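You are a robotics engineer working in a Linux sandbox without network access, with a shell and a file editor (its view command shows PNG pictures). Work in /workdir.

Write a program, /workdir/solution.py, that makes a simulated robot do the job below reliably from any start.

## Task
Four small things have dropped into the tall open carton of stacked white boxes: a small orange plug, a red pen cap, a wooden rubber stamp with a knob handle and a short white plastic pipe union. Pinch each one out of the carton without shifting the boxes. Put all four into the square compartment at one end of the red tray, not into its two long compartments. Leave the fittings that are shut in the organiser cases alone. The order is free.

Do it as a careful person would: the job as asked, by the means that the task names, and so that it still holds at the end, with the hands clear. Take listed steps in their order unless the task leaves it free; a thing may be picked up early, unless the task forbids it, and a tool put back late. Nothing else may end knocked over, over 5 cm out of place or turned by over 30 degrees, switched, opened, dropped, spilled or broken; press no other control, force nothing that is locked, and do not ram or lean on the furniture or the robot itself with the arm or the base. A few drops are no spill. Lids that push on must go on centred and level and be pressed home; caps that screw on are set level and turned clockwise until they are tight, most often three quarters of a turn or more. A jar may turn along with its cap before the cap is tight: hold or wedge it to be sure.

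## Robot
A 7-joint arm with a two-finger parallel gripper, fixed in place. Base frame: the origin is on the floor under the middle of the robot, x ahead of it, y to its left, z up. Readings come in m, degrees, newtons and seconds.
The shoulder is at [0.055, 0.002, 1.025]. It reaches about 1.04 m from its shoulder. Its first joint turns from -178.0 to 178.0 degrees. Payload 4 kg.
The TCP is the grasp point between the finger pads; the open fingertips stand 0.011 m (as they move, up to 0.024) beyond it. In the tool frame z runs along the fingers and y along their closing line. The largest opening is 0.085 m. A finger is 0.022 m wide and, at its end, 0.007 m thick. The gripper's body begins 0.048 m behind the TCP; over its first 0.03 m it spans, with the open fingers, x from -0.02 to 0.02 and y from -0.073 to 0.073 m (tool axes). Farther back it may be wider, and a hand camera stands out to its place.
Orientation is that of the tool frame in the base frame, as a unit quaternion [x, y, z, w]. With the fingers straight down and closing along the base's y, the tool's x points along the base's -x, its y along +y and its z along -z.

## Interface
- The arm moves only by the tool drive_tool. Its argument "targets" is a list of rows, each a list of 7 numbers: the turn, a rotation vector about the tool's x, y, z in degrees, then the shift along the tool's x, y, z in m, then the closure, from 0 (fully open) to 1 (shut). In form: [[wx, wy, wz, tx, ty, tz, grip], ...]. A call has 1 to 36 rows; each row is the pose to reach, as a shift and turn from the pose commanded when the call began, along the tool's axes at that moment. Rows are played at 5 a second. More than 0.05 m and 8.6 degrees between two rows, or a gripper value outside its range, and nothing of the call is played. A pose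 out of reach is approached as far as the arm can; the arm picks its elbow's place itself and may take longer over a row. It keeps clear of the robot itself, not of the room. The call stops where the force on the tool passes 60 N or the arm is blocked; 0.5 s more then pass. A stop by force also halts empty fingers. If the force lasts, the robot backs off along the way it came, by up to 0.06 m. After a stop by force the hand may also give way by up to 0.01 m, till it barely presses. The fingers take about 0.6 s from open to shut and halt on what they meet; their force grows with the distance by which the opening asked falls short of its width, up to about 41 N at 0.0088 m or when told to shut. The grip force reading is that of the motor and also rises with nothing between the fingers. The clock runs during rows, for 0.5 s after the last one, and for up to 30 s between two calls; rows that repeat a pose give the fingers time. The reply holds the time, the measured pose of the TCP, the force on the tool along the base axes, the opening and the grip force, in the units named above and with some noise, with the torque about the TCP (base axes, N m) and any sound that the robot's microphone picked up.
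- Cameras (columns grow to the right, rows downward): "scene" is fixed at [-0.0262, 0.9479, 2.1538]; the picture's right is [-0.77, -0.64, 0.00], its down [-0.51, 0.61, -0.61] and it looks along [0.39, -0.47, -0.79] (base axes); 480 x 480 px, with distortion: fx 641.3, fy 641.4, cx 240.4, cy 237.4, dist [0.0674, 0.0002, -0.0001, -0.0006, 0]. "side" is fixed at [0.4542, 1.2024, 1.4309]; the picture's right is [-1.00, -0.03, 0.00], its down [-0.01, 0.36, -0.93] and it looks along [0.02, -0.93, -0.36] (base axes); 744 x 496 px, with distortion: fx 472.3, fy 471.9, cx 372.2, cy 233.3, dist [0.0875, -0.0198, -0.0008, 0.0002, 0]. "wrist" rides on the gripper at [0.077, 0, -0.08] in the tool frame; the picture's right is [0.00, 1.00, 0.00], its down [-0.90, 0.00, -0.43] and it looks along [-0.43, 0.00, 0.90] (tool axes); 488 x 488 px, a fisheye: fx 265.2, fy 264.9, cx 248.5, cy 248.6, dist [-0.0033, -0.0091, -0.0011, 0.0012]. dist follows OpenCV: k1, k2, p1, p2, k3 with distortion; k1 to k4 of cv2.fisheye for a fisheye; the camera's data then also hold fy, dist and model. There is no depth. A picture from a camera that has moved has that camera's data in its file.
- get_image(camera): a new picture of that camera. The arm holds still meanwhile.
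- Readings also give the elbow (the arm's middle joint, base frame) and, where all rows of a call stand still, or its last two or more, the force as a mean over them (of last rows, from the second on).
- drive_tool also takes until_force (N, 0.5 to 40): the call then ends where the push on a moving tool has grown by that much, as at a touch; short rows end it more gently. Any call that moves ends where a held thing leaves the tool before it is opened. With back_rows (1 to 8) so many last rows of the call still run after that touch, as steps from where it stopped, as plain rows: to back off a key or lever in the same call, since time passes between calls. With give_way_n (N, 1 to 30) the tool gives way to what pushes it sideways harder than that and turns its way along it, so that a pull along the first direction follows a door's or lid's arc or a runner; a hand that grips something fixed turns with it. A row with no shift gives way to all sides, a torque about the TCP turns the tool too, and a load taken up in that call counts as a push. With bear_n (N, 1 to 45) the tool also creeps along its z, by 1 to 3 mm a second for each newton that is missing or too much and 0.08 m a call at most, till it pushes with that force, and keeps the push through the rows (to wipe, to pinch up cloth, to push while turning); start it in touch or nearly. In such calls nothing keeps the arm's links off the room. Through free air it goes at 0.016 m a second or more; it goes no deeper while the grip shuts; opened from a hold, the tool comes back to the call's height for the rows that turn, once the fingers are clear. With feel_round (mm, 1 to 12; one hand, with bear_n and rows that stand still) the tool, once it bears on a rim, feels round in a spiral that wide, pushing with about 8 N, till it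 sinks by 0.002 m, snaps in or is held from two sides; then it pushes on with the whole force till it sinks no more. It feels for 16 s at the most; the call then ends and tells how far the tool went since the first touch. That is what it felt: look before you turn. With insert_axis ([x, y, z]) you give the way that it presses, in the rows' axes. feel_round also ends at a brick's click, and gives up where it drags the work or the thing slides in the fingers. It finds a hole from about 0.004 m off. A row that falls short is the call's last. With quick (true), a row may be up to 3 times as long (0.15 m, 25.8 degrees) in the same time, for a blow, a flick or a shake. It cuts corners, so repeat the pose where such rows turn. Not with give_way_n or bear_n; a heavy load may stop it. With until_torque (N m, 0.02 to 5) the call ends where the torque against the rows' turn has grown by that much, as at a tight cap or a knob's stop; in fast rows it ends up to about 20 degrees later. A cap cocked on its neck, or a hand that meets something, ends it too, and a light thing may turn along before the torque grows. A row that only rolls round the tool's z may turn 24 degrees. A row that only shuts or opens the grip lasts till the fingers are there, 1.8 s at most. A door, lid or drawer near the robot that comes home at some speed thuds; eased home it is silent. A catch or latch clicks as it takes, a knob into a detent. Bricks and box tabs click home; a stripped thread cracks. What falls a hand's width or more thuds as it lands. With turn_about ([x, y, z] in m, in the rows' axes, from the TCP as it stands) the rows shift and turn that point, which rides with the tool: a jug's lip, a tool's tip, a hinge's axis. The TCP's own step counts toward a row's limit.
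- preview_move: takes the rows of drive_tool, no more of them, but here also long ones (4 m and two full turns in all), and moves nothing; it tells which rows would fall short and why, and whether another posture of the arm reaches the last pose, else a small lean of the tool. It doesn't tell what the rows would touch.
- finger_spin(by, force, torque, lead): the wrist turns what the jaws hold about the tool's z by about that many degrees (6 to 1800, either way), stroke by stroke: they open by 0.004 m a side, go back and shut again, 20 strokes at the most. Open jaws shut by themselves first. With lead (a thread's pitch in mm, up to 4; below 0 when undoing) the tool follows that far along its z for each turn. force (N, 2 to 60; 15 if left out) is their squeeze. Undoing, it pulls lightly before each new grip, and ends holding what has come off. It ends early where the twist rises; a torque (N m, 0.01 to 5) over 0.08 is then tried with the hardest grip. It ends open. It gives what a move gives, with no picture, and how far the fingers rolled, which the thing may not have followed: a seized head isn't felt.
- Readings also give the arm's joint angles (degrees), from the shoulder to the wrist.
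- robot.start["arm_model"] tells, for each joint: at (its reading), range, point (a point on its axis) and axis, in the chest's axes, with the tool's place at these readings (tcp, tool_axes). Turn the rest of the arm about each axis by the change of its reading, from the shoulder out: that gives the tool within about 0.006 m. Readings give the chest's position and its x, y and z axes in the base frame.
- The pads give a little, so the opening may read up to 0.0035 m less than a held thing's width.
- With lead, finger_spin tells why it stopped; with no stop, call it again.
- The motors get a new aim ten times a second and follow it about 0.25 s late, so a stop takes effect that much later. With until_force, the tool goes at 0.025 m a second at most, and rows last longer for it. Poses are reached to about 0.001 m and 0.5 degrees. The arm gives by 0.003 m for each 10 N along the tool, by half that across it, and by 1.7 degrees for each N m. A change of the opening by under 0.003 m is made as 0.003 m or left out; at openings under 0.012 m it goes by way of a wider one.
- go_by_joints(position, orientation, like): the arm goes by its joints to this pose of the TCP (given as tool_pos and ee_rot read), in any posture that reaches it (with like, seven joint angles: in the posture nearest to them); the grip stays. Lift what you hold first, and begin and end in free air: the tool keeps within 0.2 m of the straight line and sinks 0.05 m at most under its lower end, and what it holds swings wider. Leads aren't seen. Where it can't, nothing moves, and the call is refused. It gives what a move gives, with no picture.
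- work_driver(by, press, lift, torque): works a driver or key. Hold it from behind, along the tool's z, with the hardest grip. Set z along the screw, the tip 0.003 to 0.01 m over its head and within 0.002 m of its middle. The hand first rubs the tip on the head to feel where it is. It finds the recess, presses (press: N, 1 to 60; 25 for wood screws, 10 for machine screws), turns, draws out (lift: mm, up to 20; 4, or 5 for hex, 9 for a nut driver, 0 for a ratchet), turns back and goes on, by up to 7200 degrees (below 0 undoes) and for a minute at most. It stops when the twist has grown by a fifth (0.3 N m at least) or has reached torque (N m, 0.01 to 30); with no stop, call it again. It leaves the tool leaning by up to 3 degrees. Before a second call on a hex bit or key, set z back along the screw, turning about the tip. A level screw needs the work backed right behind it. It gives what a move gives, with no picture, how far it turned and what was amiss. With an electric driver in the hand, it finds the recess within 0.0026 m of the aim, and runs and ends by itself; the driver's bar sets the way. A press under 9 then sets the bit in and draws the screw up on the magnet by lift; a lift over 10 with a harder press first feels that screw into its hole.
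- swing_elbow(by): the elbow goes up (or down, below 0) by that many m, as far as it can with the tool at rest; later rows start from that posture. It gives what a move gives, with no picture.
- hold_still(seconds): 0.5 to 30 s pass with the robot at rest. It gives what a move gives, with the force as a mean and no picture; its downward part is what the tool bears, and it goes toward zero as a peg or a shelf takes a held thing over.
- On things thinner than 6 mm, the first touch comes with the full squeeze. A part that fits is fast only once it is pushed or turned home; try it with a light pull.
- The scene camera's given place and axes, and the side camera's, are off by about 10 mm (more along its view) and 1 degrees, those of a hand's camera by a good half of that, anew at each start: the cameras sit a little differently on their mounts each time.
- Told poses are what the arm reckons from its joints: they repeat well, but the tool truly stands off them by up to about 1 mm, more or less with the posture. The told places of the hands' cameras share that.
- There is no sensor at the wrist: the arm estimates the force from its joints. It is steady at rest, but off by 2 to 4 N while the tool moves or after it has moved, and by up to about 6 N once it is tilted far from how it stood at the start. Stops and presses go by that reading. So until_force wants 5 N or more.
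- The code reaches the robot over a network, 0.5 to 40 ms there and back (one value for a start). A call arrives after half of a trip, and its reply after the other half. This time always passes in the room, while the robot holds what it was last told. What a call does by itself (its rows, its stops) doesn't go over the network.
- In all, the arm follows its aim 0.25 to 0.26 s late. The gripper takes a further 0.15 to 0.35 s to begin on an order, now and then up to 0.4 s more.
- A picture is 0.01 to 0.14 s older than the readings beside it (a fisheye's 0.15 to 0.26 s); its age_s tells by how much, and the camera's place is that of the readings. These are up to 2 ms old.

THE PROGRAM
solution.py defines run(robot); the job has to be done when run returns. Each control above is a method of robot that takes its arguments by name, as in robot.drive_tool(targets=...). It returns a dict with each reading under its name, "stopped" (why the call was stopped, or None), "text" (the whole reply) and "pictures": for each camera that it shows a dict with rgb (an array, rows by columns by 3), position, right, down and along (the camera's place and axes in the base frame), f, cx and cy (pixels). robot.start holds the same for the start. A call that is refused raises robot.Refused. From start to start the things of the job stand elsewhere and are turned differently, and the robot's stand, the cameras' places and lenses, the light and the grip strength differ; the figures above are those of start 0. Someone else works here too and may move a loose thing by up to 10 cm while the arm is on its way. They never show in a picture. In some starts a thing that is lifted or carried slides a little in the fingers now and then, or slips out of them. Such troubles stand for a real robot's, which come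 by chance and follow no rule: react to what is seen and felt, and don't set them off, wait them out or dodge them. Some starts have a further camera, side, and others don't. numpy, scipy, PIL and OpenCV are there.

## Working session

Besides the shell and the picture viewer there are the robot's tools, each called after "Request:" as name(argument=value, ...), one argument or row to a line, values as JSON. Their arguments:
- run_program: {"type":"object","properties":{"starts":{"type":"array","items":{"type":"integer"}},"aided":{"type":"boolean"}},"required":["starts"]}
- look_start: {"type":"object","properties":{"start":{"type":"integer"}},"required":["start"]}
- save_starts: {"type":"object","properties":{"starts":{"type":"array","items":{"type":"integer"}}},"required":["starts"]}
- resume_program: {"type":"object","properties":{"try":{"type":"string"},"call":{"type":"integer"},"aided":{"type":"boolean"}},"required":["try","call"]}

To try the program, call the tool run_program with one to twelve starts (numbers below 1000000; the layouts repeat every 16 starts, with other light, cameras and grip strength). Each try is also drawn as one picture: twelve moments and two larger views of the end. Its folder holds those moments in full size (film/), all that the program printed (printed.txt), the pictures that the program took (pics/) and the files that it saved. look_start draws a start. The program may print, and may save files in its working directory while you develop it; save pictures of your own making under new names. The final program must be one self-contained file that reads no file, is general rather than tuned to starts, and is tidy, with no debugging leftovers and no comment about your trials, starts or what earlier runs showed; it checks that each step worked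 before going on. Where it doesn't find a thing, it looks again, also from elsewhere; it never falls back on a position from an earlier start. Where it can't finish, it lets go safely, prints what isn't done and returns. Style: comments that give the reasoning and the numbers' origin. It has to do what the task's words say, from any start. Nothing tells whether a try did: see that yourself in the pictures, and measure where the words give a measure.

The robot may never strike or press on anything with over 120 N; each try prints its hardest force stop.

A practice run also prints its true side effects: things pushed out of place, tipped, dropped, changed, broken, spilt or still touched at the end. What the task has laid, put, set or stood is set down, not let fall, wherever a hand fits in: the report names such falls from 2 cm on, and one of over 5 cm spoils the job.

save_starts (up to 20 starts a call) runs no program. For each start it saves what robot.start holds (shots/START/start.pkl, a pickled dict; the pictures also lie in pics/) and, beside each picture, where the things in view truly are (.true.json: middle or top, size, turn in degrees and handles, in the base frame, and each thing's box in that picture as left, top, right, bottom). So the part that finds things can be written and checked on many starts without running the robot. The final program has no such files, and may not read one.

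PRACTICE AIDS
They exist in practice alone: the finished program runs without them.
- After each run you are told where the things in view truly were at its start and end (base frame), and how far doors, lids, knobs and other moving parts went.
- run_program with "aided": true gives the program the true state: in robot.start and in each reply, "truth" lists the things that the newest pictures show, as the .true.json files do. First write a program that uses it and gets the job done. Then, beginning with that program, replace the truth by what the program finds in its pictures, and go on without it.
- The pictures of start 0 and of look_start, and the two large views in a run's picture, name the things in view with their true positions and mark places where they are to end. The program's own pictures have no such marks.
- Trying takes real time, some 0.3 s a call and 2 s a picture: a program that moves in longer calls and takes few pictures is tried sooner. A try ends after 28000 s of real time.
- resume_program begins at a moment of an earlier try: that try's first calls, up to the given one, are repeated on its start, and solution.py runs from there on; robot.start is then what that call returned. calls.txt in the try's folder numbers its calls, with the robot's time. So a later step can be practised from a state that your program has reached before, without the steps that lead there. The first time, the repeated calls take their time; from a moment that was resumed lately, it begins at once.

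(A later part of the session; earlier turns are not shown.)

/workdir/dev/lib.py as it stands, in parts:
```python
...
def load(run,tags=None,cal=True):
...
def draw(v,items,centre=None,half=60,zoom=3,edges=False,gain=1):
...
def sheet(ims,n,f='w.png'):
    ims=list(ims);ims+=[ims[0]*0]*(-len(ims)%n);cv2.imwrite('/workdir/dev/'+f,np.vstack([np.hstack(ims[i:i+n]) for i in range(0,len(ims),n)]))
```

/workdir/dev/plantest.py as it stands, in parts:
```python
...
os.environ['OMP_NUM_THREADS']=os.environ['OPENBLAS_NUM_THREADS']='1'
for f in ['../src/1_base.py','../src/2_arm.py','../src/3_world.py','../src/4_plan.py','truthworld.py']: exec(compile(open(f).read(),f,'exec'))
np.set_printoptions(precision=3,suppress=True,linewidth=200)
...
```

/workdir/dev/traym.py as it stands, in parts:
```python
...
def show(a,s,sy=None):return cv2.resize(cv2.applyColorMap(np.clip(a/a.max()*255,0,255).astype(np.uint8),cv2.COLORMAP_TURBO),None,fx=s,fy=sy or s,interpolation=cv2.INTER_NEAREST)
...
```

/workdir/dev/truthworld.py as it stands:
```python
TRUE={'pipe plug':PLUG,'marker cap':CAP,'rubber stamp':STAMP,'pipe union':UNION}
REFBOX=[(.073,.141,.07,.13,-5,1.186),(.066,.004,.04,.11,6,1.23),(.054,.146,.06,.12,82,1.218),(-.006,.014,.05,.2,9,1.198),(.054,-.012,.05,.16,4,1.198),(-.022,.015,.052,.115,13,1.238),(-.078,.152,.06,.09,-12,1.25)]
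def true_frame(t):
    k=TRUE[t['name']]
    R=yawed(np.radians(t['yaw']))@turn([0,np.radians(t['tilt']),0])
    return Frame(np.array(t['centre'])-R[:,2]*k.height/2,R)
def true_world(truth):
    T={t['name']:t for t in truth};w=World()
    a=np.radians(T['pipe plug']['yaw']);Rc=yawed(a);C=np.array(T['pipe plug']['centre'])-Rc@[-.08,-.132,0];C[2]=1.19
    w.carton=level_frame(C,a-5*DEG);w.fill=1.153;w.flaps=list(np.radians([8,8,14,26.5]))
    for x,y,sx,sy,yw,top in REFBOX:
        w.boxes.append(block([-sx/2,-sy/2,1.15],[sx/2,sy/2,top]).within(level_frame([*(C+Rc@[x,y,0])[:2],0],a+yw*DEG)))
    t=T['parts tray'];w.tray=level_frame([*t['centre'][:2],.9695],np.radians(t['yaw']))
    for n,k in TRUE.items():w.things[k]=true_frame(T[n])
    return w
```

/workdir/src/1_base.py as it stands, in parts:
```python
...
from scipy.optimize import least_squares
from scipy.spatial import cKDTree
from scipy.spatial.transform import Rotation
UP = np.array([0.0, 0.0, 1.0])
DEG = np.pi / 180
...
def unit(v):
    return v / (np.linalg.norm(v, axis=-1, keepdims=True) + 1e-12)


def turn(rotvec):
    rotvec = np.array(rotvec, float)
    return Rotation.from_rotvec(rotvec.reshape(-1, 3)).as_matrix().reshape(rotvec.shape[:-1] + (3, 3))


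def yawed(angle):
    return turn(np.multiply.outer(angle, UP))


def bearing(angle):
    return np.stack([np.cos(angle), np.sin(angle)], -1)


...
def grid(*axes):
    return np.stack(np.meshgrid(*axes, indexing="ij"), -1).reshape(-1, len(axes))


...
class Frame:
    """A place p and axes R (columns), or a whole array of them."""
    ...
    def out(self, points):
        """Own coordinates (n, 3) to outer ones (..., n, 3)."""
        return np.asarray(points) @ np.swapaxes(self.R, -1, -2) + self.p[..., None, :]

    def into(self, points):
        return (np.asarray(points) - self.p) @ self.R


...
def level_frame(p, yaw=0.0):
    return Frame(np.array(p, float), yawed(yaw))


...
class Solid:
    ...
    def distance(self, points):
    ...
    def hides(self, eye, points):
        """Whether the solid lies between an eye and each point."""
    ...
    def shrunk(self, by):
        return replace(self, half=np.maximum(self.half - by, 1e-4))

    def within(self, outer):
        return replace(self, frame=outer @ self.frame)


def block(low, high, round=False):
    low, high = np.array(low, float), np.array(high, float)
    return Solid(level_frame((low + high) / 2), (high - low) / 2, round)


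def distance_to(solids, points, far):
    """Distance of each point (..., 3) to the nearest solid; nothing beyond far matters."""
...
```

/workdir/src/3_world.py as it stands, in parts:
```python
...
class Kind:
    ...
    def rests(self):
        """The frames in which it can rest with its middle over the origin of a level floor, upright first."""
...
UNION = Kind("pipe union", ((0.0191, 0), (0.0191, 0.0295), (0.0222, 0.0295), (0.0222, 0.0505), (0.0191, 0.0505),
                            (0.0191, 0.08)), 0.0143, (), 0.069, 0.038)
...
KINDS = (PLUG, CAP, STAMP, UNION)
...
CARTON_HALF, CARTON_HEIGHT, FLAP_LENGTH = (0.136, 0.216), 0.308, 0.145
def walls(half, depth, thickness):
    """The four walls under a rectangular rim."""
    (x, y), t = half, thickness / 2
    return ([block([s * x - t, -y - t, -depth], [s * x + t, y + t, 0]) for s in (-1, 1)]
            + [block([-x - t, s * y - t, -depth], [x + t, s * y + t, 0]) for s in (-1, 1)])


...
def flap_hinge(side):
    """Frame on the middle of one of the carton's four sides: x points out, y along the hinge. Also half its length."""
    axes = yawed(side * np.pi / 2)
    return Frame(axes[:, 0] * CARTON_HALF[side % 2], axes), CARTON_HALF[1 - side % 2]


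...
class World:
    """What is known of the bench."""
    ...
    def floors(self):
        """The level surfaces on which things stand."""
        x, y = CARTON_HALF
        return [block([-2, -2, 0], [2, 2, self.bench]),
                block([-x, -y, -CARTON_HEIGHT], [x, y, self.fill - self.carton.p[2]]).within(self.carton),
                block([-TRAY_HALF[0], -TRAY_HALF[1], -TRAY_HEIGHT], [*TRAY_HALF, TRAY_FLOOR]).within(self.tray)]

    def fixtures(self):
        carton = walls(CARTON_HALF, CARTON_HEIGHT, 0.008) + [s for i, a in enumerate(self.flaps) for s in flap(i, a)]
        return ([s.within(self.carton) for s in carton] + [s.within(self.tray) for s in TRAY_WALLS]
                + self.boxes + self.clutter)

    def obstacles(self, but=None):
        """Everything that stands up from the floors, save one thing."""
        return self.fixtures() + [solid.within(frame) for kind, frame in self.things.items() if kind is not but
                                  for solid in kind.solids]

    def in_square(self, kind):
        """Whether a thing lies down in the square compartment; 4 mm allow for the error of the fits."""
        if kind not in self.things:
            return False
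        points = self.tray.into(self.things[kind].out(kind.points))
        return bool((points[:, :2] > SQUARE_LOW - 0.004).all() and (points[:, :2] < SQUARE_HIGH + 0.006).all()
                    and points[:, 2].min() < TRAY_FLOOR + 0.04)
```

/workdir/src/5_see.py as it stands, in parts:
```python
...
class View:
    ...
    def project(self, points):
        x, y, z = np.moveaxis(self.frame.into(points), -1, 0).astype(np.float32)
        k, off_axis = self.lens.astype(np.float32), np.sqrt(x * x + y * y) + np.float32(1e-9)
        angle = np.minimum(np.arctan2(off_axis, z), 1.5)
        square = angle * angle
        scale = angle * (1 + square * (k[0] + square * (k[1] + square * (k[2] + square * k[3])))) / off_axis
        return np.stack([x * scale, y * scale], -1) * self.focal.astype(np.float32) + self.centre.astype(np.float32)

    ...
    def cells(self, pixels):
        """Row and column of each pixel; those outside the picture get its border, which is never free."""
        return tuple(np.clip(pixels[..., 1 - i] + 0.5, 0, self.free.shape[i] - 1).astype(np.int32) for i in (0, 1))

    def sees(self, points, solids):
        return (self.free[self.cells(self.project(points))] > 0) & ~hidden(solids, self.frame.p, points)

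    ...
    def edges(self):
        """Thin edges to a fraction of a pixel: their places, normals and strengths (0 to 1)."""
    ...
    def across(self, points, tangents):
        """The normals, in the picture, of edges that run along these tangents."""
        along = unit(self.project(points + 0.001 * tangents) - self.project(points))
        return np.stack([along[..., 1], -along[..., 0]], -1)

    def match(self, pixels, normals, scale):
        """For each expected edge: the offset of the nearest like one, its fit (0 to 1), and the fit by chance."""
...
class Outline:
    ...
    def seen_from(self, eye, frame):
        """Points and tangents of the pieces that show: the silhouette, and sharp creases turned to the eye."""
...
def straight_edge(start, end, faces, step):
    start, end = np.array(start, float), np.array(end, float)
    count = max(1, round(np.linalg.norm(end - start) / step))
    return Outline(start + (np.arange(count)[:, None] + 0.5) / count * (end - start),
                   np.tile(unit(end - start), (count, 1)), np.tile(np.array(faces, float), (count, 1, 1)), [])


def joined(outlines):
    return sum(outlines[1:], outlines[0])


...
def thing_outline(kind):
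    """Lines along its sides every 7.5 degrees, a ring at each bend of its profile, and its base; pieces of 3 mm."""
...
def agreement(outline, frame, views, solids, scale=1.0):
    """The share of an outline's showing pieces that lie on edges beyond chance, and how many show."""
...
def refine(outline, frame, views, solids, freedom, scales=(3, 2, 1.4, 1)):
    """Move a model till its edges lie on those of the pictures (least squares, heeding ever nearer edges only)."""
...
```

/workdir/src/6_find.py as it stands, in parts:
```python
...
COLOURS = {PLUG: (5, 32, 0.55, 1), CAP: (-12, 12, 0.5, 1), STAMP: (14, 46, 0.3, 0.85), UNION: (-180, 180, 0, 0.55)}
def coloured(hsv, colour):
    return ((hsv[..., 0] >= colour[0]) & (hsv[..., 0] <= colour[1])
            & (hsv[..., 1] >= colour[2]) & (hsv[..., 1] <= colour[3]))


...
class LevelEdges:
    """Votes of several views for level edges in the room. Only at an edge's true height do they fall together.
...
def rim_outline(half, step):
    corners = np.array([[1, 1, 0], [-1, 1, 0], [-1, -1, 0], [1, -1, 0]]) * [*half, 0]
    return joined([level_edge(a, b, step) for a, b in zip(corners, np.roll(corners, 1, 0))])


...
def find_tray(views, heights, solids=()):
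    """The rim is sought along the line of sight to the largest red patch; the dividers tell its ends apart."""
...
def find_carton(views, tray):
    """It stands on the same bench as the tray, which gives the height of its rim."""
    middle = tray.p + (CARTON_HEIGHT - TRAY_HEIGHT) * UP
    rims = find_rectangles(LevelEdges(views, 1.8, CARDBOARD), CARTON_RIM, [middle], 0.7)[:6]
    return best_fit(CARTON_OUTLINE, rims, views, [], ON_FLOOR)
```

View /workdir/dev/w.png

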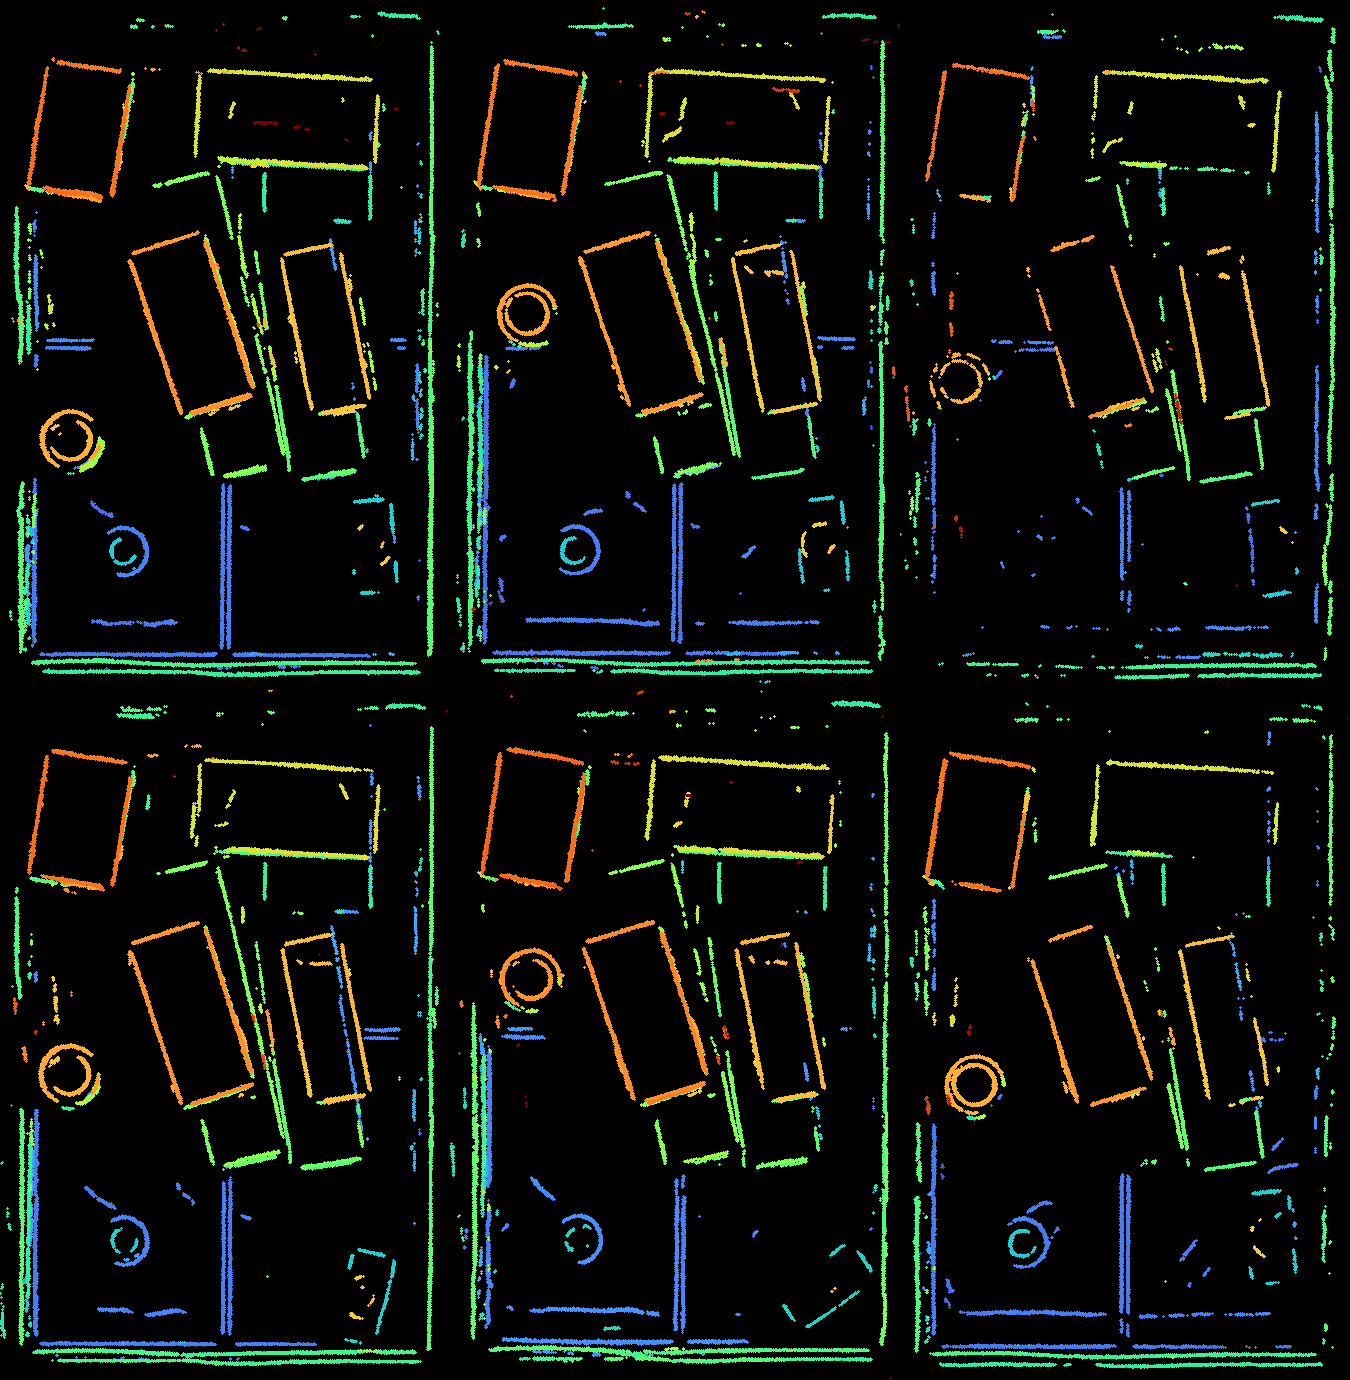

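```bash
cd /workdir && cat >> src/6_find.py <<'EOF'


def linked(features):
    """Lists of the rows that hang together by steps shorter than 1."""
    pairs = cKDTree(features).query_pairs(1, output_type="ndarray")
    links = coo_matrix((np.ones(len(pairs)), pairs.T), shape=(len(features),) * 2)
    count, labels = connected_components(links, directed=False)
    return np.split(np.argsort(labels), np.cumsum(np.bincount(labels, minlength=count))[:-1])


def sure_points(rows, step):
    """The edge points with a good vote and with like ones close round them."""
    rows = rows[rows[:, 4] > 0.38]
    features = np.c_[rows[:, :3] / (2 * step), bearing(2 * rows[:, 3]) / 0.4]
    return rows[cKDTree(features).query_ball_point(features, 1, return_length=True) >= 7]


def straight_runs(rows, step):
    """Edge points in straight runs of 14 steps or more that three views share: their x, y, z and the run's bearing."""
    runs = []
    for group in linked(np.c_[rows[:, :2] / (4 * step), rows[:, 2] / (2 * step), bearing(2 * rows[:, 3]) / 0.4]):
        if len(group) >= 20 and (np.bincount(rows[group, 5].astype(int)) >= 4).sum() >= 3:
            spread, axes = np.linalg.eigh(np.cov(rows[group, :2].T))
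            if np.ptp(rows[group, :2] @ axes[:, 1]) > 14 * step and spread[0] < (1.5 * step) ** 2:
                runs.append(np.c_[rows[group, :3], np.full(len(group), np.arctan2(axes[1, 1], axes[0, 1])), rows[group, 4:]])
    return runs
EOF
sed -i 's/^from scipy.spatial import cKDTree/from scipy.sparse import coo_matrix\nfrom scipy.sparse.csgraph import connected_components\nfrom scipy.spatial import cKDTree/' src/1_base.py
cd dev; cat > t2.py <<'EOF'
from lib import *
ims=[]
for s in (0,3,5,6,9,10):
    T=json.load(open(f'../shots/{s}/pics/000_scene.true.json'))['things'];w=true_world(T);c=w.carton
    D,V=load(f'003_start{s}',['sweep','carton','tray']);V=[v for v in V if v.tag=='carton' or v in (V[0],V[3],V[4])]
    A=P=sure_points(np.load(f'cache/P{s}.npy'),.001)
    P=P[(P[:,2]>-.025)&(np.abs(P[:,:2])<np.array(CARTON_HALF)-.009).all(1)]
    P=P[distance_to([x.within(f) for k,f in w.things.items() for x in k.solids],c.out(P[:,:3]),.01)>.005]
    im=np.zeros((690,450,3),np.uint8);good=[];bad=[]
    for b in w.boxes:
        for p in c.into(b.frame.out(rim_outline(b.half[:2],.003).points)):im[int(345-p[1]*1500),int(225+p[0]*1500)]=255
    for r in straight_runs(P,.001):
        d=np.median(distance_to(w.boxes,c.out(r[:,:3]),.05));u=r[:,:2]@bearing(r[0,3]);L=np.ptp(u)
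        fr=c@level_frame([*r[:,:2].mean(0),0],r[0,3]);cur=block([u.min()-u.mean()+.002,-.0002,-.037],[u.max()-u.mean()-.002,.0002,r[:,2].mean()-.004]).within(fr)
        hid=sum(cur.hides(v.frame.p,v.frame.p+unit(q-v.frame.p)*(np.linalg.norm(q-v.frame.p,axis=1)-.008)[:,None]).sum() for i,v in enumerate(V) for q in [c.out(A[A[:,5]==i,:3])])
        (good if d<.005 else bad).append((round(L*1000),len(r),round(r[:,4].mean(),2),int(hid),round(d*1000)))
        for p in r:cv2.circle(im,(int(225+p[0]*1500),int(345-p[1]*1500)),1,(0,255,0) if d<.005 else (0,0,255),-1)
    ims.append(im);print(s,'BAD',bad);print('  good',len(good),[g[:4] for g in good if g[2]<.47 or g[3]>.2*g[1]])
sheet(ims,3)
EOF
python t2.py | sed 's/np.[a-z]*[0-9][0-9](\([0-9.]*\))/\1/g'
```

```text
0 BAD [(24, 34, 0.52, 9, 50), (28, 101, 0.52, 0, 9), (32, 75, 0.48, 5, 7), (47, 153, 0.49, 0, 8), (15, 50, 0.54, 59, 50), (16, 39, 0.45, 0, 35)]
  good 42 [(36, 132, 0.51, 32), (16, 53, 0.45, 0)]
3 BAD [(22, 74, 0.54, 98, 16)]
  good 42 [(32, 91, 0.55, 29), (20, 59, 0.49, 18)]
5 BAD [(18, 42, 0.51, 0, 5), (29, 70, 0.56, 0, 50), (20, 62, 0.58, 38, 34), (24, 55, 0.55, 0, 18)]
  good 28 []
6 BAD [(33, 114, 0.5, 101, 50), (26, 114, 0.57, 97, 17)]
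  good 40 [(100, 759, 0.7, 239), (46, 202, 0.64, 53), (14, 38, 0.43, 0)]
9 BAD [(35, 79, 0.67, 5, 50), (23, 78, 0.61, 0, 50), (30, 115, 0.48, 0, 6), (15, 25, 0.52, 0, 8), (100, 743, 0.54, 4, 5), (26, 150, 0.55, 26, 6), (19, 56, 0.49, 0, 8), (31, 95, 0.49, 2, 6), (39, 164, 0.59, 0, 6), (20, 33, 0.5, 52, 27), (20, 60, 0.43, 4, 20)]
  good 35 []
10 BAD [(15, 41, 0.51, 14, 16), (19, 33, 0.45, 69, 50), (16, 20, 0.52, 0, 9)]
  good 33 [(14, 25, 0.53, 18), (32, 94, 0.6, 38)]
```

View /workdir/dev/w.png

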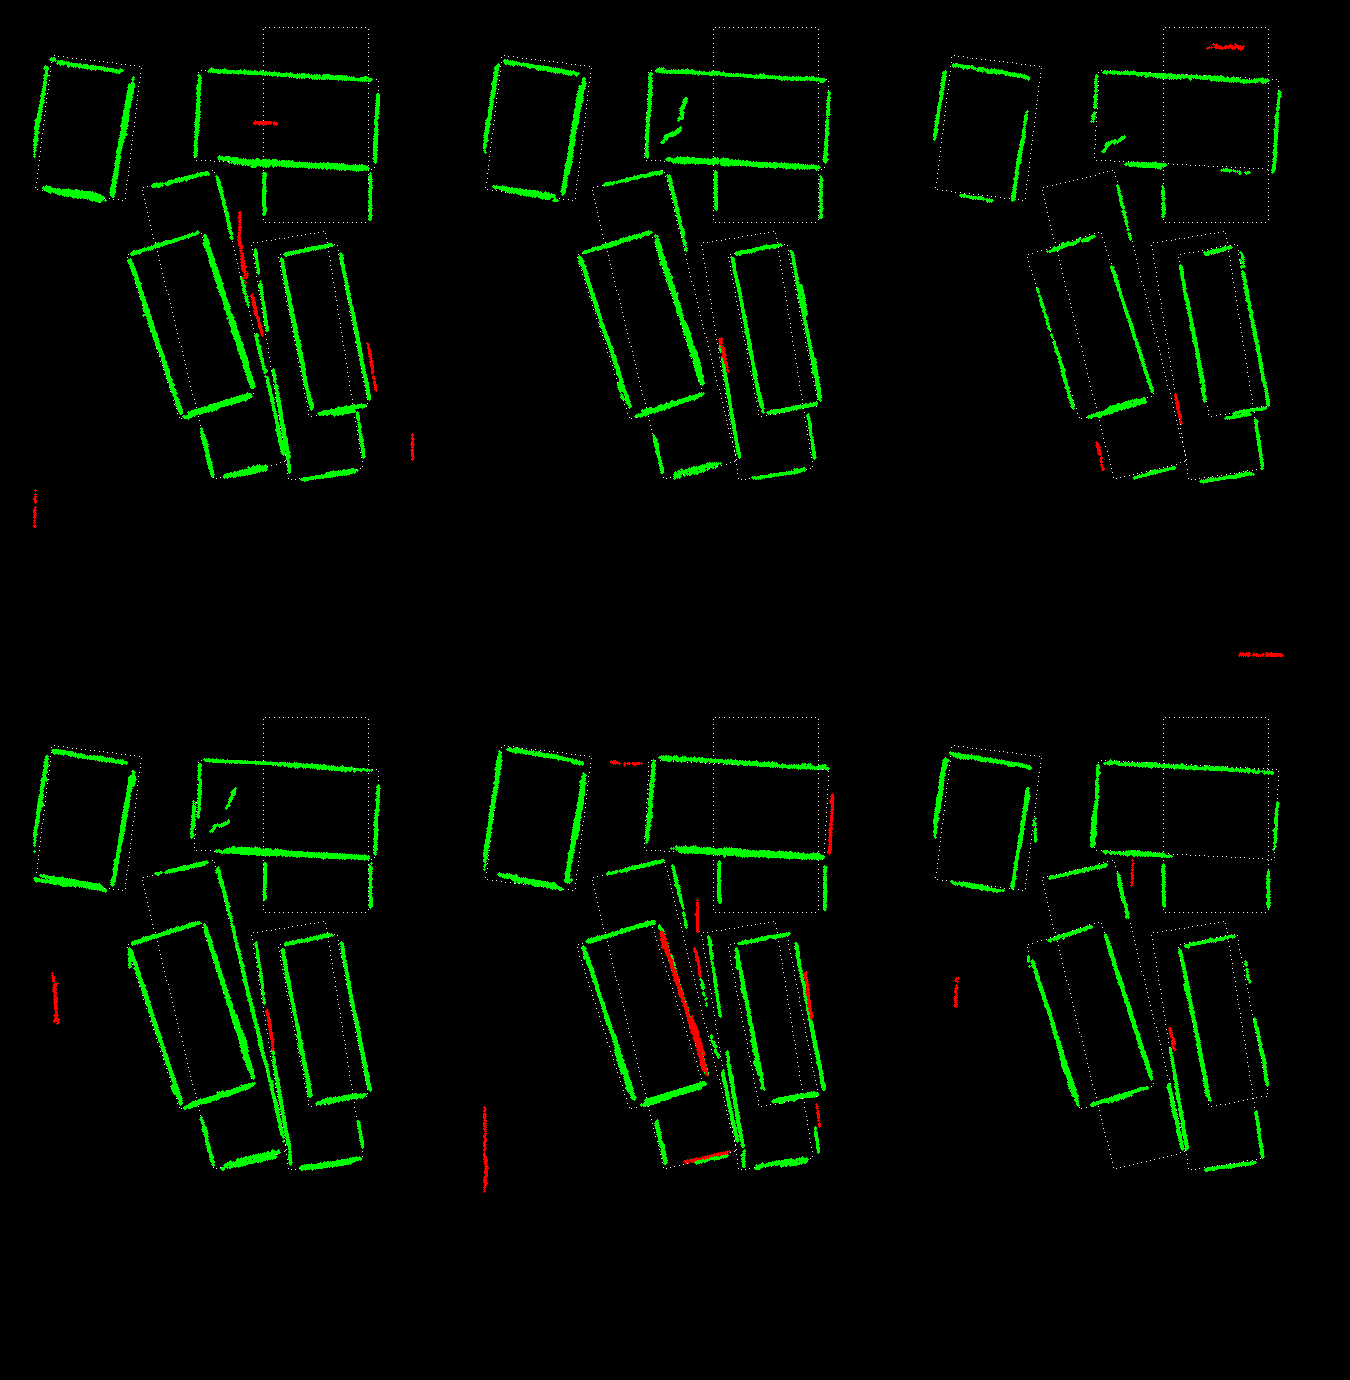

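```bash
cd /workdir && python - <<'EOF'
s=open('src/6_find.py').read()
s=s[:s.index("def sure_points")]+'''def sure_points(rows, step):
    """The edge points with a fair vote and with like ones close round them."""
    rows = rows[rows[:, 4] > 0.3]
    features = np.c_[rows[:, :3] / (2 * step), bearing(2 * rows[:, 3]) / 0.4]
    return rows[cKDTree(features).query_ball_point(features, 1, return_length=True) >= 7]


def block_under(rows, floor, inset=0.0):
    """The block that reaches from a floor up to some edge points, squared to their bearings."""
    frame = level_frame([0, 0, 0], np.angle(np.exp(4j * rows[:, 3]).sum()) / 4)
    low, high = np.percentile(frame.into(rows[:, :3]), [1, 99], axis=0)
    return block([*low[:2], floor], [*high[:2], np.median(rows[:, 2])]).within(frame).shrunk(inset)


def blocks_under(rows, everything, eyes, floor, step):
    """Blocks under the straight runs of edge points; runs that meet squarely at one height are one box's top."""
    runs = []
    for group in linked(np.c_[rows[:, :2] / (4 * step), rows[:, 2] / (2 * step), bearing(2 * rows[:, 3]) / 0.4]):
        run = rows[group]
        if len(run) < 20 or (np.bincount(run[:, 5].astype(int)) >= 4).sum() < 3:
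            continue
        spread, axes = np.linalg.eigh(np.cov(run[:, :2].T))
        run[:, 3] = np.arctan2(axes[1, 1], axes[0, 1])
        if np.ptp(run[:, :2] @ axes[:, 1]) < 14 * step or spread[0] > (1.5 * step) ** 2:
            continue
        # Now and then unrelated edges fall together in mid-air; other edges are then seen right through the block.
        curtain, through = block_under(run, floor, 3 * step), 0
        for number, eye in enumerate(eyes):
            points = everything[everything[:, 5] == number, :3]
            through += curtain.hides(eye, points - 8 * step * unit(points - eye)).sum()
        if through < 0.5 * len(run):
            runs.append(run)
    rows = np.vstack([run[::3] for run in runs] + [np.zeros((0, 6))])
    return [block_under(rows[group], floor)
            for group in linked(np.c_[rows[:, :2] / (15 * step), rows[:, 2] / (3 * step), bearing(4 * rows[:, 3]) / 0.25])
            if len(group)]


def carton_edges(views, carton):
    """Level edges from 9 cm under the rim to 10 cm over it, in the carton's frame."""
    return sure_points(LevelEdges(views, 0.7).points(carton, np.add(CARTON_HALF, 0.004), np.arange(-0.09, 0.1, 0.0015),
                                                     0.001), 0.001)


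def find_fill(rows):
    """The packed boxes' seams, and the line where they meet the walls, make the lowest level that is rich in edges."""
    levels = np.arange(-0.09, 0, 0.0005)
    counts = (np.abs(rows[:, 2] - levels[:, None]) < 0.002).sum(1)
    first = levels[np.argmax(counts > 0.5 * counts.max())]
    return rows[np.abs(rows[:, 2] - first - 0.001) < 0.004, 2].mean()


def find_boxes(rows, views, world):
    carton, things = world.carton, world.thing_solids()
    floor = world.fill - carton.p[2]
    tops = ((rows[:, 2] > floor + 0.012) & (distance_to(things, carton.out(rows[:, :3]), 0.01) > 0.005)
            & ((np.abs(rows[:, :2]) < np.subtract(CARTON_HALF, 0.012)).all(1)))
    blocks = blocks_under(rows[tops], rows, [carton.into(view.frame.p) for view in views], floor, 0.001)
    return [solid.within(carton) for solid in blocks]


def flap_angles(views, world):
    """How well each side's flap fits at each angle."""
    angles, result = np.arange(0, 70) * DEG, []
    solids = [solid.within(world.carton) for solid in walls(np.subtract(CARTON_HALF, 0.004), CARTON_HEIGHT, 0.002)]
    for side in range(4):
        hinge, half = flap_hinge(side)
        corners = np.array([[0, -half, 0], [0, -half, -0.137], [0, half, -0.137], [0, half, 0]])
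        outline = joined([straight_edge(a, b, [[1, 0, 0], [-1, 0, 0]], 0.005) for a, b in zip(corners, corners[1:])])
        result.append([agreement(outline, world.carton @ hinge @ Frame(np.zeros(3), turn([0, -a, 0])), views, solids, 1.5)[0]
                       for a in angles])
    return np.array(result)


def propose(kind, rest, spots, views, solids):
    """Score a resting pose on each of the spots of a floor, in all its turns; returns the best few."""
    outline, middles = thing_outline(kind), spots + rest.out([[0, 0, kind.height / 2]])
    seen = np.array([view.sees(middles, solids) for view in views])
    alike = seen & [coloured(view.hsv[view.cells(view.project(middles))], COLOURS[kind]) for view in views]
    likely = np.flatnonzero(alike.any(0) & (alike.sum(0) >= 0.6 * seen.sum(0)))
    standing = abs(rest.R[2, 2]) > 0.98
    span = (180 if kind.base else 1) if standing else (180 if kind is UNION else 360)
    turns = Frame(np.zeros(3), yawed(np.arange(0, span, 12) * DEG)) @ rest
    scores = np.zeros((len(spots), len(turns.R)))
    # Within a tile of 4 cm the same pieces of the outline show. The five views that show most of it are enough.
    tiles = np.unique(spots[likely] // 0.04, axis=0, return_inverse=True)[1]
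    for tile in np.unique(tiles):
        members = likely[tiles == tile]
        centre, chosen = spots[members].mean(0), np.argsort(-seen[:, members].sum(1), kind="stable")[:5]
        for number in chosen[seen[np.ix_(chosen, members)].any(1)]:
            view = views[number]
            scale = max(1.2, 0.002 * view.focal[0] / np.linalg.norm(view.frame.p - centre))
            for index in range(len(turns.R)):
                points, tangents = outline.seen_from(view.frame.p - centre, turns[index])
                points, tangents = points[::len(points) // 40 + 1], tangents[::len(points) // 40 + 1]
                _, fit, chance = view.match(view.project(spots[members, None] + points),
                                            view.across(centre + points, tangents), scale)
                scores[members, index] += (fit - chance).mean(1) * seen[number, members]
        scores[members] /= seen[np.ix_(chosen, members)].sum(0)[:, None] + 1
    best, found = scores.max(1), []
    while len(found) < 4 and best.max(initial=0) > 0.03:
        spot = best.argmax()
        found.append((best[spot], level_frame(spots[spot]) @ turns[scores[spot].argmax()]))
        best[np.linalg.norm(spots - spots[spot], axis=1) < 0.01] = 0
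    return found
'''
open('src/6_find.py','w').write(s)
s=open('src/3_world.py').read()
old=s[s.index("    def obstacles(self"):s.index("    def in_square")]
s=s.replace(old,'''    def thing_solids(self, but=None):
        return [solid.within(frame) for kind, frame in self.things.items() if kind is not but for solid in kind.solids]

    def obstacles(self, but=None):
        """Everything that stands up from the floors, save one thing."""
        return self.fixtures() + self.thing_solids(but)

    def spots(self, middle, reach):
        """Points 4 mm apart on the open parts of the floors and the boxes' tops, within reach of a middle."""
        places = grid(*[np.arange(-reach, reach, 0.004)] * 2)
        places = middle[:2] + places[np.linalg.norm(places, axis=1) < reach]
        spots = []
        for floor in self.floors() + self.boxes:
            points = np.c_[places, np.full(len(places), floor.frame.p[2] + floor.half[2])]
            spots.append(points[floor.distance(points) < 1e-4])
        spots = np.vstack(spots)
        return spots[distance_to(self.floors() + self.fixtures(), spots + 0.008 * UP, 0.01) > 0.004]

''')
open('src/3_world.py','w').write(s)
EOF
cd dev; cat > t2.py <<'EOF'
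from lib import *
ims=[]
for s in (0,3,5,6,9,10):
    T=json.load(open(f'../shots/{s}/pics/000_scene.true.json'))['things'];tw=true_world(T)
    D,V=load(f'003_start{s}',['sweep','carton','tray']);w=World();w.tray=find_tray(V,np.arange(.96,.98,.005))[0];c=w.carton=find_carton(V,w.tray)[0]
    F=flap_angles(V,w);print(s,'flaps',[(f.argmax(),f.max().round(2),np.delete(f,range(max(0,f.argmax()-4),min(70,f.argmax()+5))).max().round(2)) for f in F])
    V=[v for v in V if v.tag=='carton' or v in (V[0],V[3],V[4])]
    rows=carton_edges(V,c);w.fill=c.p[2]+find_fill(rows);sp=w.spots(c.p,.26);sp=sp[sp[:,2]>1.1];print('  fill',w.fill,len(sp))
    for k in KINDS:
        t=time.time();out=[]
        for sc,f in propose(k,k.rests[0],sp,V,w.obstacles()):
            f=refine(thing_outline(k),f,V,w.obstacles(),UPRIGHT);out.append((round(sc,2),round(agreement(thing_outline(k),f,V,w.obstacles())[0],2),f))
        w.things[k]=max(out,key=lambda o:o[1])[2]
        print('  ',k.name,[(a,b,round(np.linalg.norm(f.p-tw.things[k].p)*1000)) for a,b,f in out],((w.things[k].p-tw.things[k].p)*1000).round(1),round(time.time()-t,1))
    w.boxes=find_boxes(rows,V,w);im=np.zeros((690,450,3),np.uint8);c=tw.carton
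    for b in tw.boxes:
        for p in c.into(b.frame.out(rim_outline(b.half[:2],.003).points)):im[int(345-p[1]*1500),int(225+p[0]*1500)]=255
    for b in sorted(w.boxes,key=lambda b:b.half[2]):
        q=c.into(b.frame.out(np.array([[1,1,1],[-1,1,1],[-1,-1,1],[1,-1,1]])*b.half));cv2.polylines(im,[np.c_[225+q[:,0]*1500,345-q[:,1]*1500].astype(np.int32)],True,[int(x) for x in cv2.applyColorMap(np.uint8([[np.clip((q[0,2]+.06)/.15*255,0,255)]]),cv2.COLORMAP_TURBO)[0,0]],2)
    ims.append(im)
sheet(ims,3)
EOF
python t2.py | sed 's/np.[a-z]*[0-9][0-9](\([-0-9.]*\))/\1/g'
```

```text
0 flaps [(15, 0.24, 0.17), (27, 0.21, 0.18), (9, 0.53, 0.1), (31, 0.27, 0.21)]
  fill 1.1527988322772755 6659
   orange plug [(0.5, 0.62, 1), (0.13, 0.09, 86), (0.13, 0.62, 1), (0.11, 0.09, 204)] [ 0.3 -1.  -1.1] 0.4
   red pen cap [(0.38, 0.59, 0), (0.17, 0.1, 14), (0.09, 0.41, 2), (0.07, 0.14, 18)] [-0.5 -0.1  0.1] 0.4
   rubber stamp [(0.32, 0.52, 1), (0.16, 0.14, 10), (0.16, 0.14, 21), (0.15, 0.12, 24)] [-0.2 -0.4  0.9] 2.4
   pipe union [(0.37, 0.51, 1), (0.17, 0.13, 206), (0.17, 0.12, 234), (0.16, 0.13, 185)] [ 0.1 -1.1  0.3] 1.0
3 flaps [(18, 0.24, 0.21), (30, 0.25, 0.23), (9, 0.59, 0.12), (30, 0.29, 0.24)]
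  fill 1.1516919401938197 6655
   orange plug [(0.54, 0.63, 3), (0.23, 0.21, 163), (0.14, 0.12, 161), (0.14, 0.12, 20)] [ 0.1 -2.3 -2.1] 0.4
   red pen cap [(0.42, 0.62, 2), (0.1, 0.32, 5), (0.04, 0.62, 2)] [-0.4 -1.1 -1.1] 0.3
   rubber stamp [(0.37, 0.53, 3), (0.18, 0.18, 14), (0.17, 0.18, 19), (0.16, 0.19, 28)] [-0.1 -2.5 -0.1] 2.5
   pipe union [(0.27, 0.46, 3), (0.17, 0.13, 199), (0.17, 0.1, 113), (0.16, 0.1, 142)] [-0.4 -2.6 -0.6] 1.0
5 flaps [(17, 0.36, 0.19), (32, 0.2, 0.16), (8, 0.45, 0.17), (32, 0.31, 0.25)]
  fill 1.1541594561660382 6655
   orange plug [(0.42, 0.59, 1), (0.17, 0.16, 167), (0.17, 0.18, 164), (0.16, 0.17, 167)] [-0.3 -1.1  0.1] 0.4
   red pen cap [(0.52, 0.65, 2), (0.08, 0.1, 11), (0.07, 0.18, 22)] [-1.4 -1.3  0.3] 0.3
   rubber stamp [(0.37, 0.5, 1), (0.17, 0.22, 24), (0.17, 0.19, 17), (0.16, 0.09, 312)] [-0.1 -0.8  1. ] 2.6
   pipe union [(0.4, 0.48, 1), (0.17, 0.15, 238), (0.16, 0.13, 137), (0.15, 0.12, 112)] [-0.6 -1.2  0.5] 1.0
6 flaps [(12, 0.22, 0.17), (28, 0.26, 0.18), (9, 0.52, 0.09), (23, 0.28, 0.26)]
  fill 1.1531655658394793 6657
   orange plug [(0.52, 0.62, 2), (0.17, 0.16, 163), (0.13, 0.17, 171), (0.13, 0.62, 2)] [ 0.2 -1.5 -0.6] 0.4
   red pen cap [(0.38, 0.56, 2), (0.2, 0.15, 17), (0.09, 0.12, 10), (0.06, 0.1, 14)] [-1.8 -0.7  0.9] 0.4
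   rubber stamp [(0.35, 0.5, 2), (0.15, 0.2, 13), (0.15, 0.12, 22), (0.15, 0.09, 238)] [-1.2 -1.2  0.8] 2.3
   pipe union [(0.33, 0.48, 1), (0.18, 0.48, 2), (0.16, 0.11, 198), (0.16, 0.11, 187)] [-0.5 -1.   1. ] 1.1
9 flaps [(9, 0.52, 0.12), (30, 0.26, 0.26), (14, 0.24, 0.19), (27, 0.2, 0.17)]
  fill 1.156038974008749 6657
   orange plug [(0.5, 0.59, 5), (0.11, 0.13, 111), (0.11, 0.09, 22), (0.11, 0.07, 196)] [-4.   1.1  2.2] 0.4
   red pen cap [(0.48, 0.62, 5), (0.11, 0.1, 9)] [-2.9  1.6  3.1] 0.3
   rubber stamp [(0.32, 0.46, 5), (0.16, 0.12, 17), (0.15, 0.12, 29), (0.14, 0.14, 18)] [-3.6  1.2  3. ] 2.5
   pipe union [(0.26, 0.37, 5), (0.15, 0.09, 100), (0.14, 0.09, 96), (0.14, 0.09, 90)] [-3.6  1.8  3.1] 1.1
10 flaps [(11, 0.24, 0.21), (28, 0.26, 0.24), (10, 0.52, 0.15), (30, 0.29, 0.28)]
  fill 1.1525957357079402 6655
   orange plug [(0.52, 0.63, 1), (0.13, 0.16, 17), (0.12, 0.11, 79), (0.12, 0.12, 169)] [-0.4 -0.1 -1.2] 0.4
   red pen cap [(0.4, 0.64, 2), (0.18, 0.23, 105), (0.11, 0.24, 4), (0.09, 0.06, 372)] [-1.9  1.1 -0.3] 0.4
   rubber stamp [(0.38, 0.56, 2), (0.17, 0.14, 303), (0.17, 0.12, 225), (0.16, 0.18, 21)] [-1.4  0.7  0.7] 2.4
   pipe union [(0.4, 0.52, 1), (0.17, 0.14, 162), (0.17, 0.11, 153), (0.17, 0.11, 81)] [-0.9  1.  -0.1] 1.1
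```

View /workdir/dev/w.png

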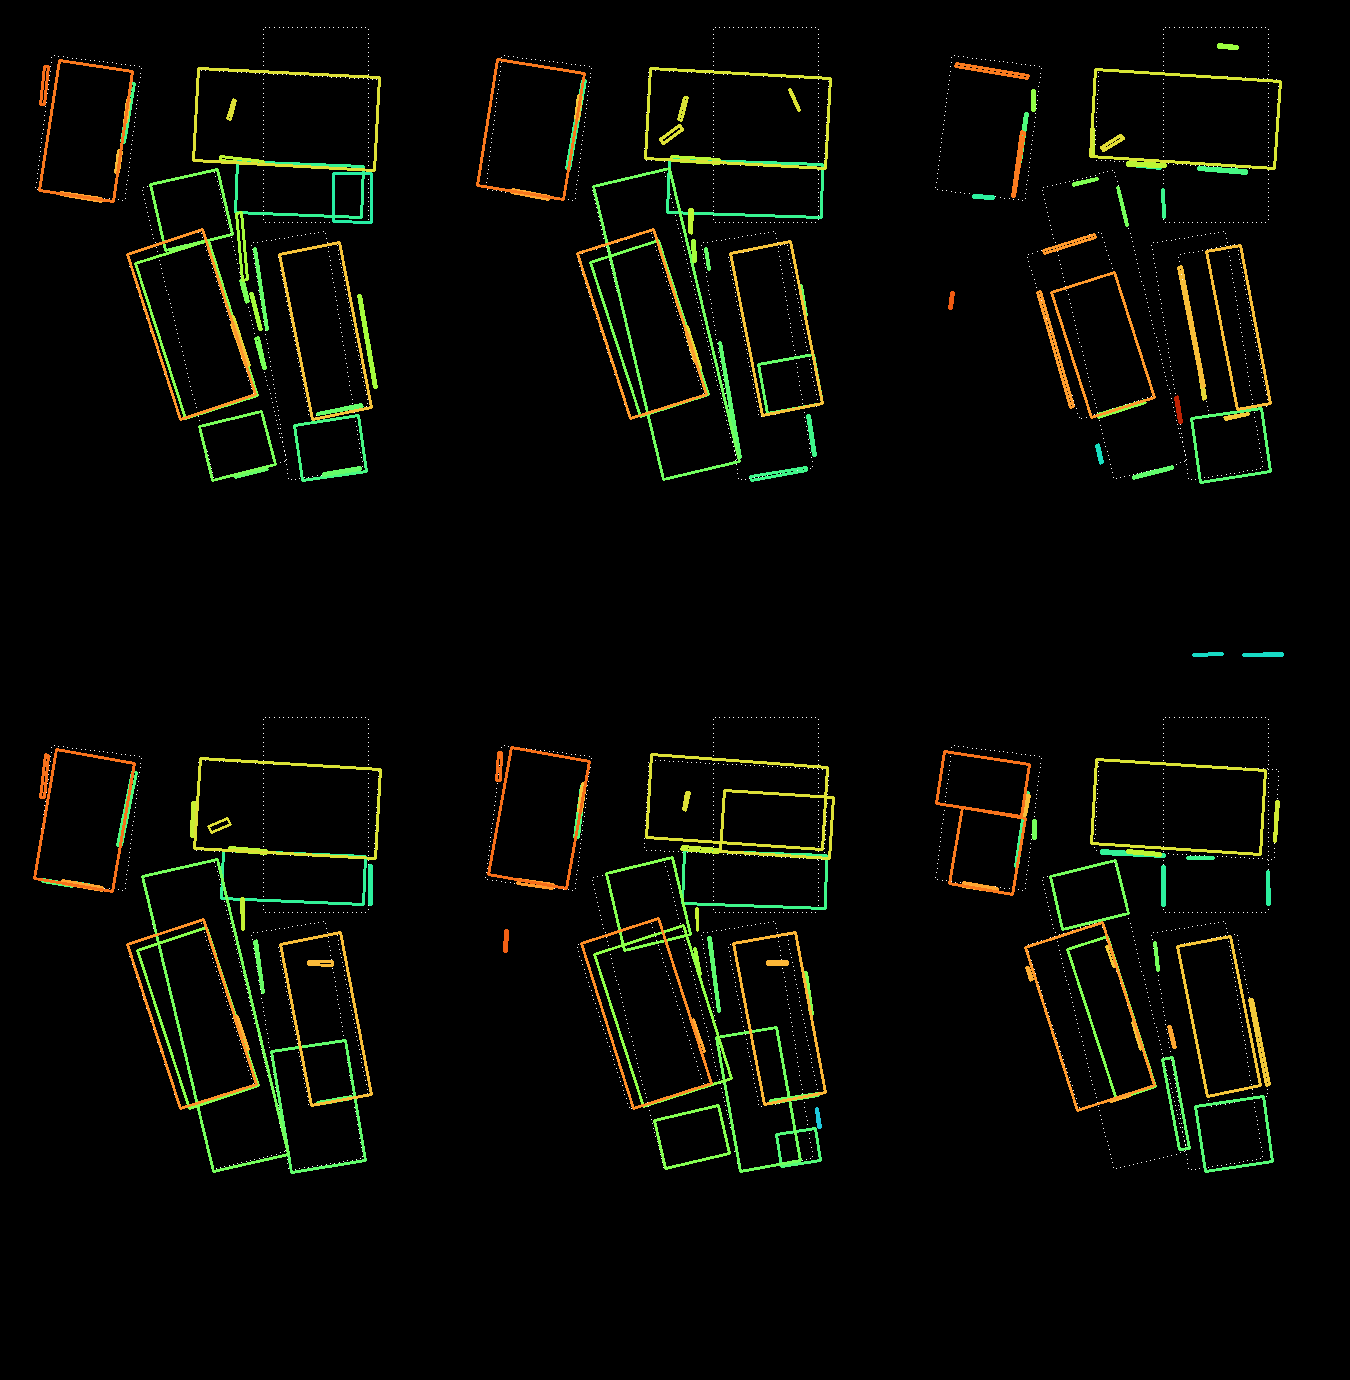

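```bash
cd /workdir/dev; cat > t1.py <<'EOF'
from lib import *
s=10;T=json.load(open(f'../shots/{s}/pics/000_scene.true.json'))['things'];tw=true_world(T)
D,V=load(f'003_start{s}',['sweep','carton','tray']);V=[v for v in V if v.tag=='carton' or v in (V[0],V[3],V[4])]
sheet([draw(v,[],centre=tw.carton.out([[-.01,-.07,0]])[0],half=60,zoom=3,edges=True,gain=1.6) for v in V],4)
EOF
python t1.py
```

```text
(no output)
```

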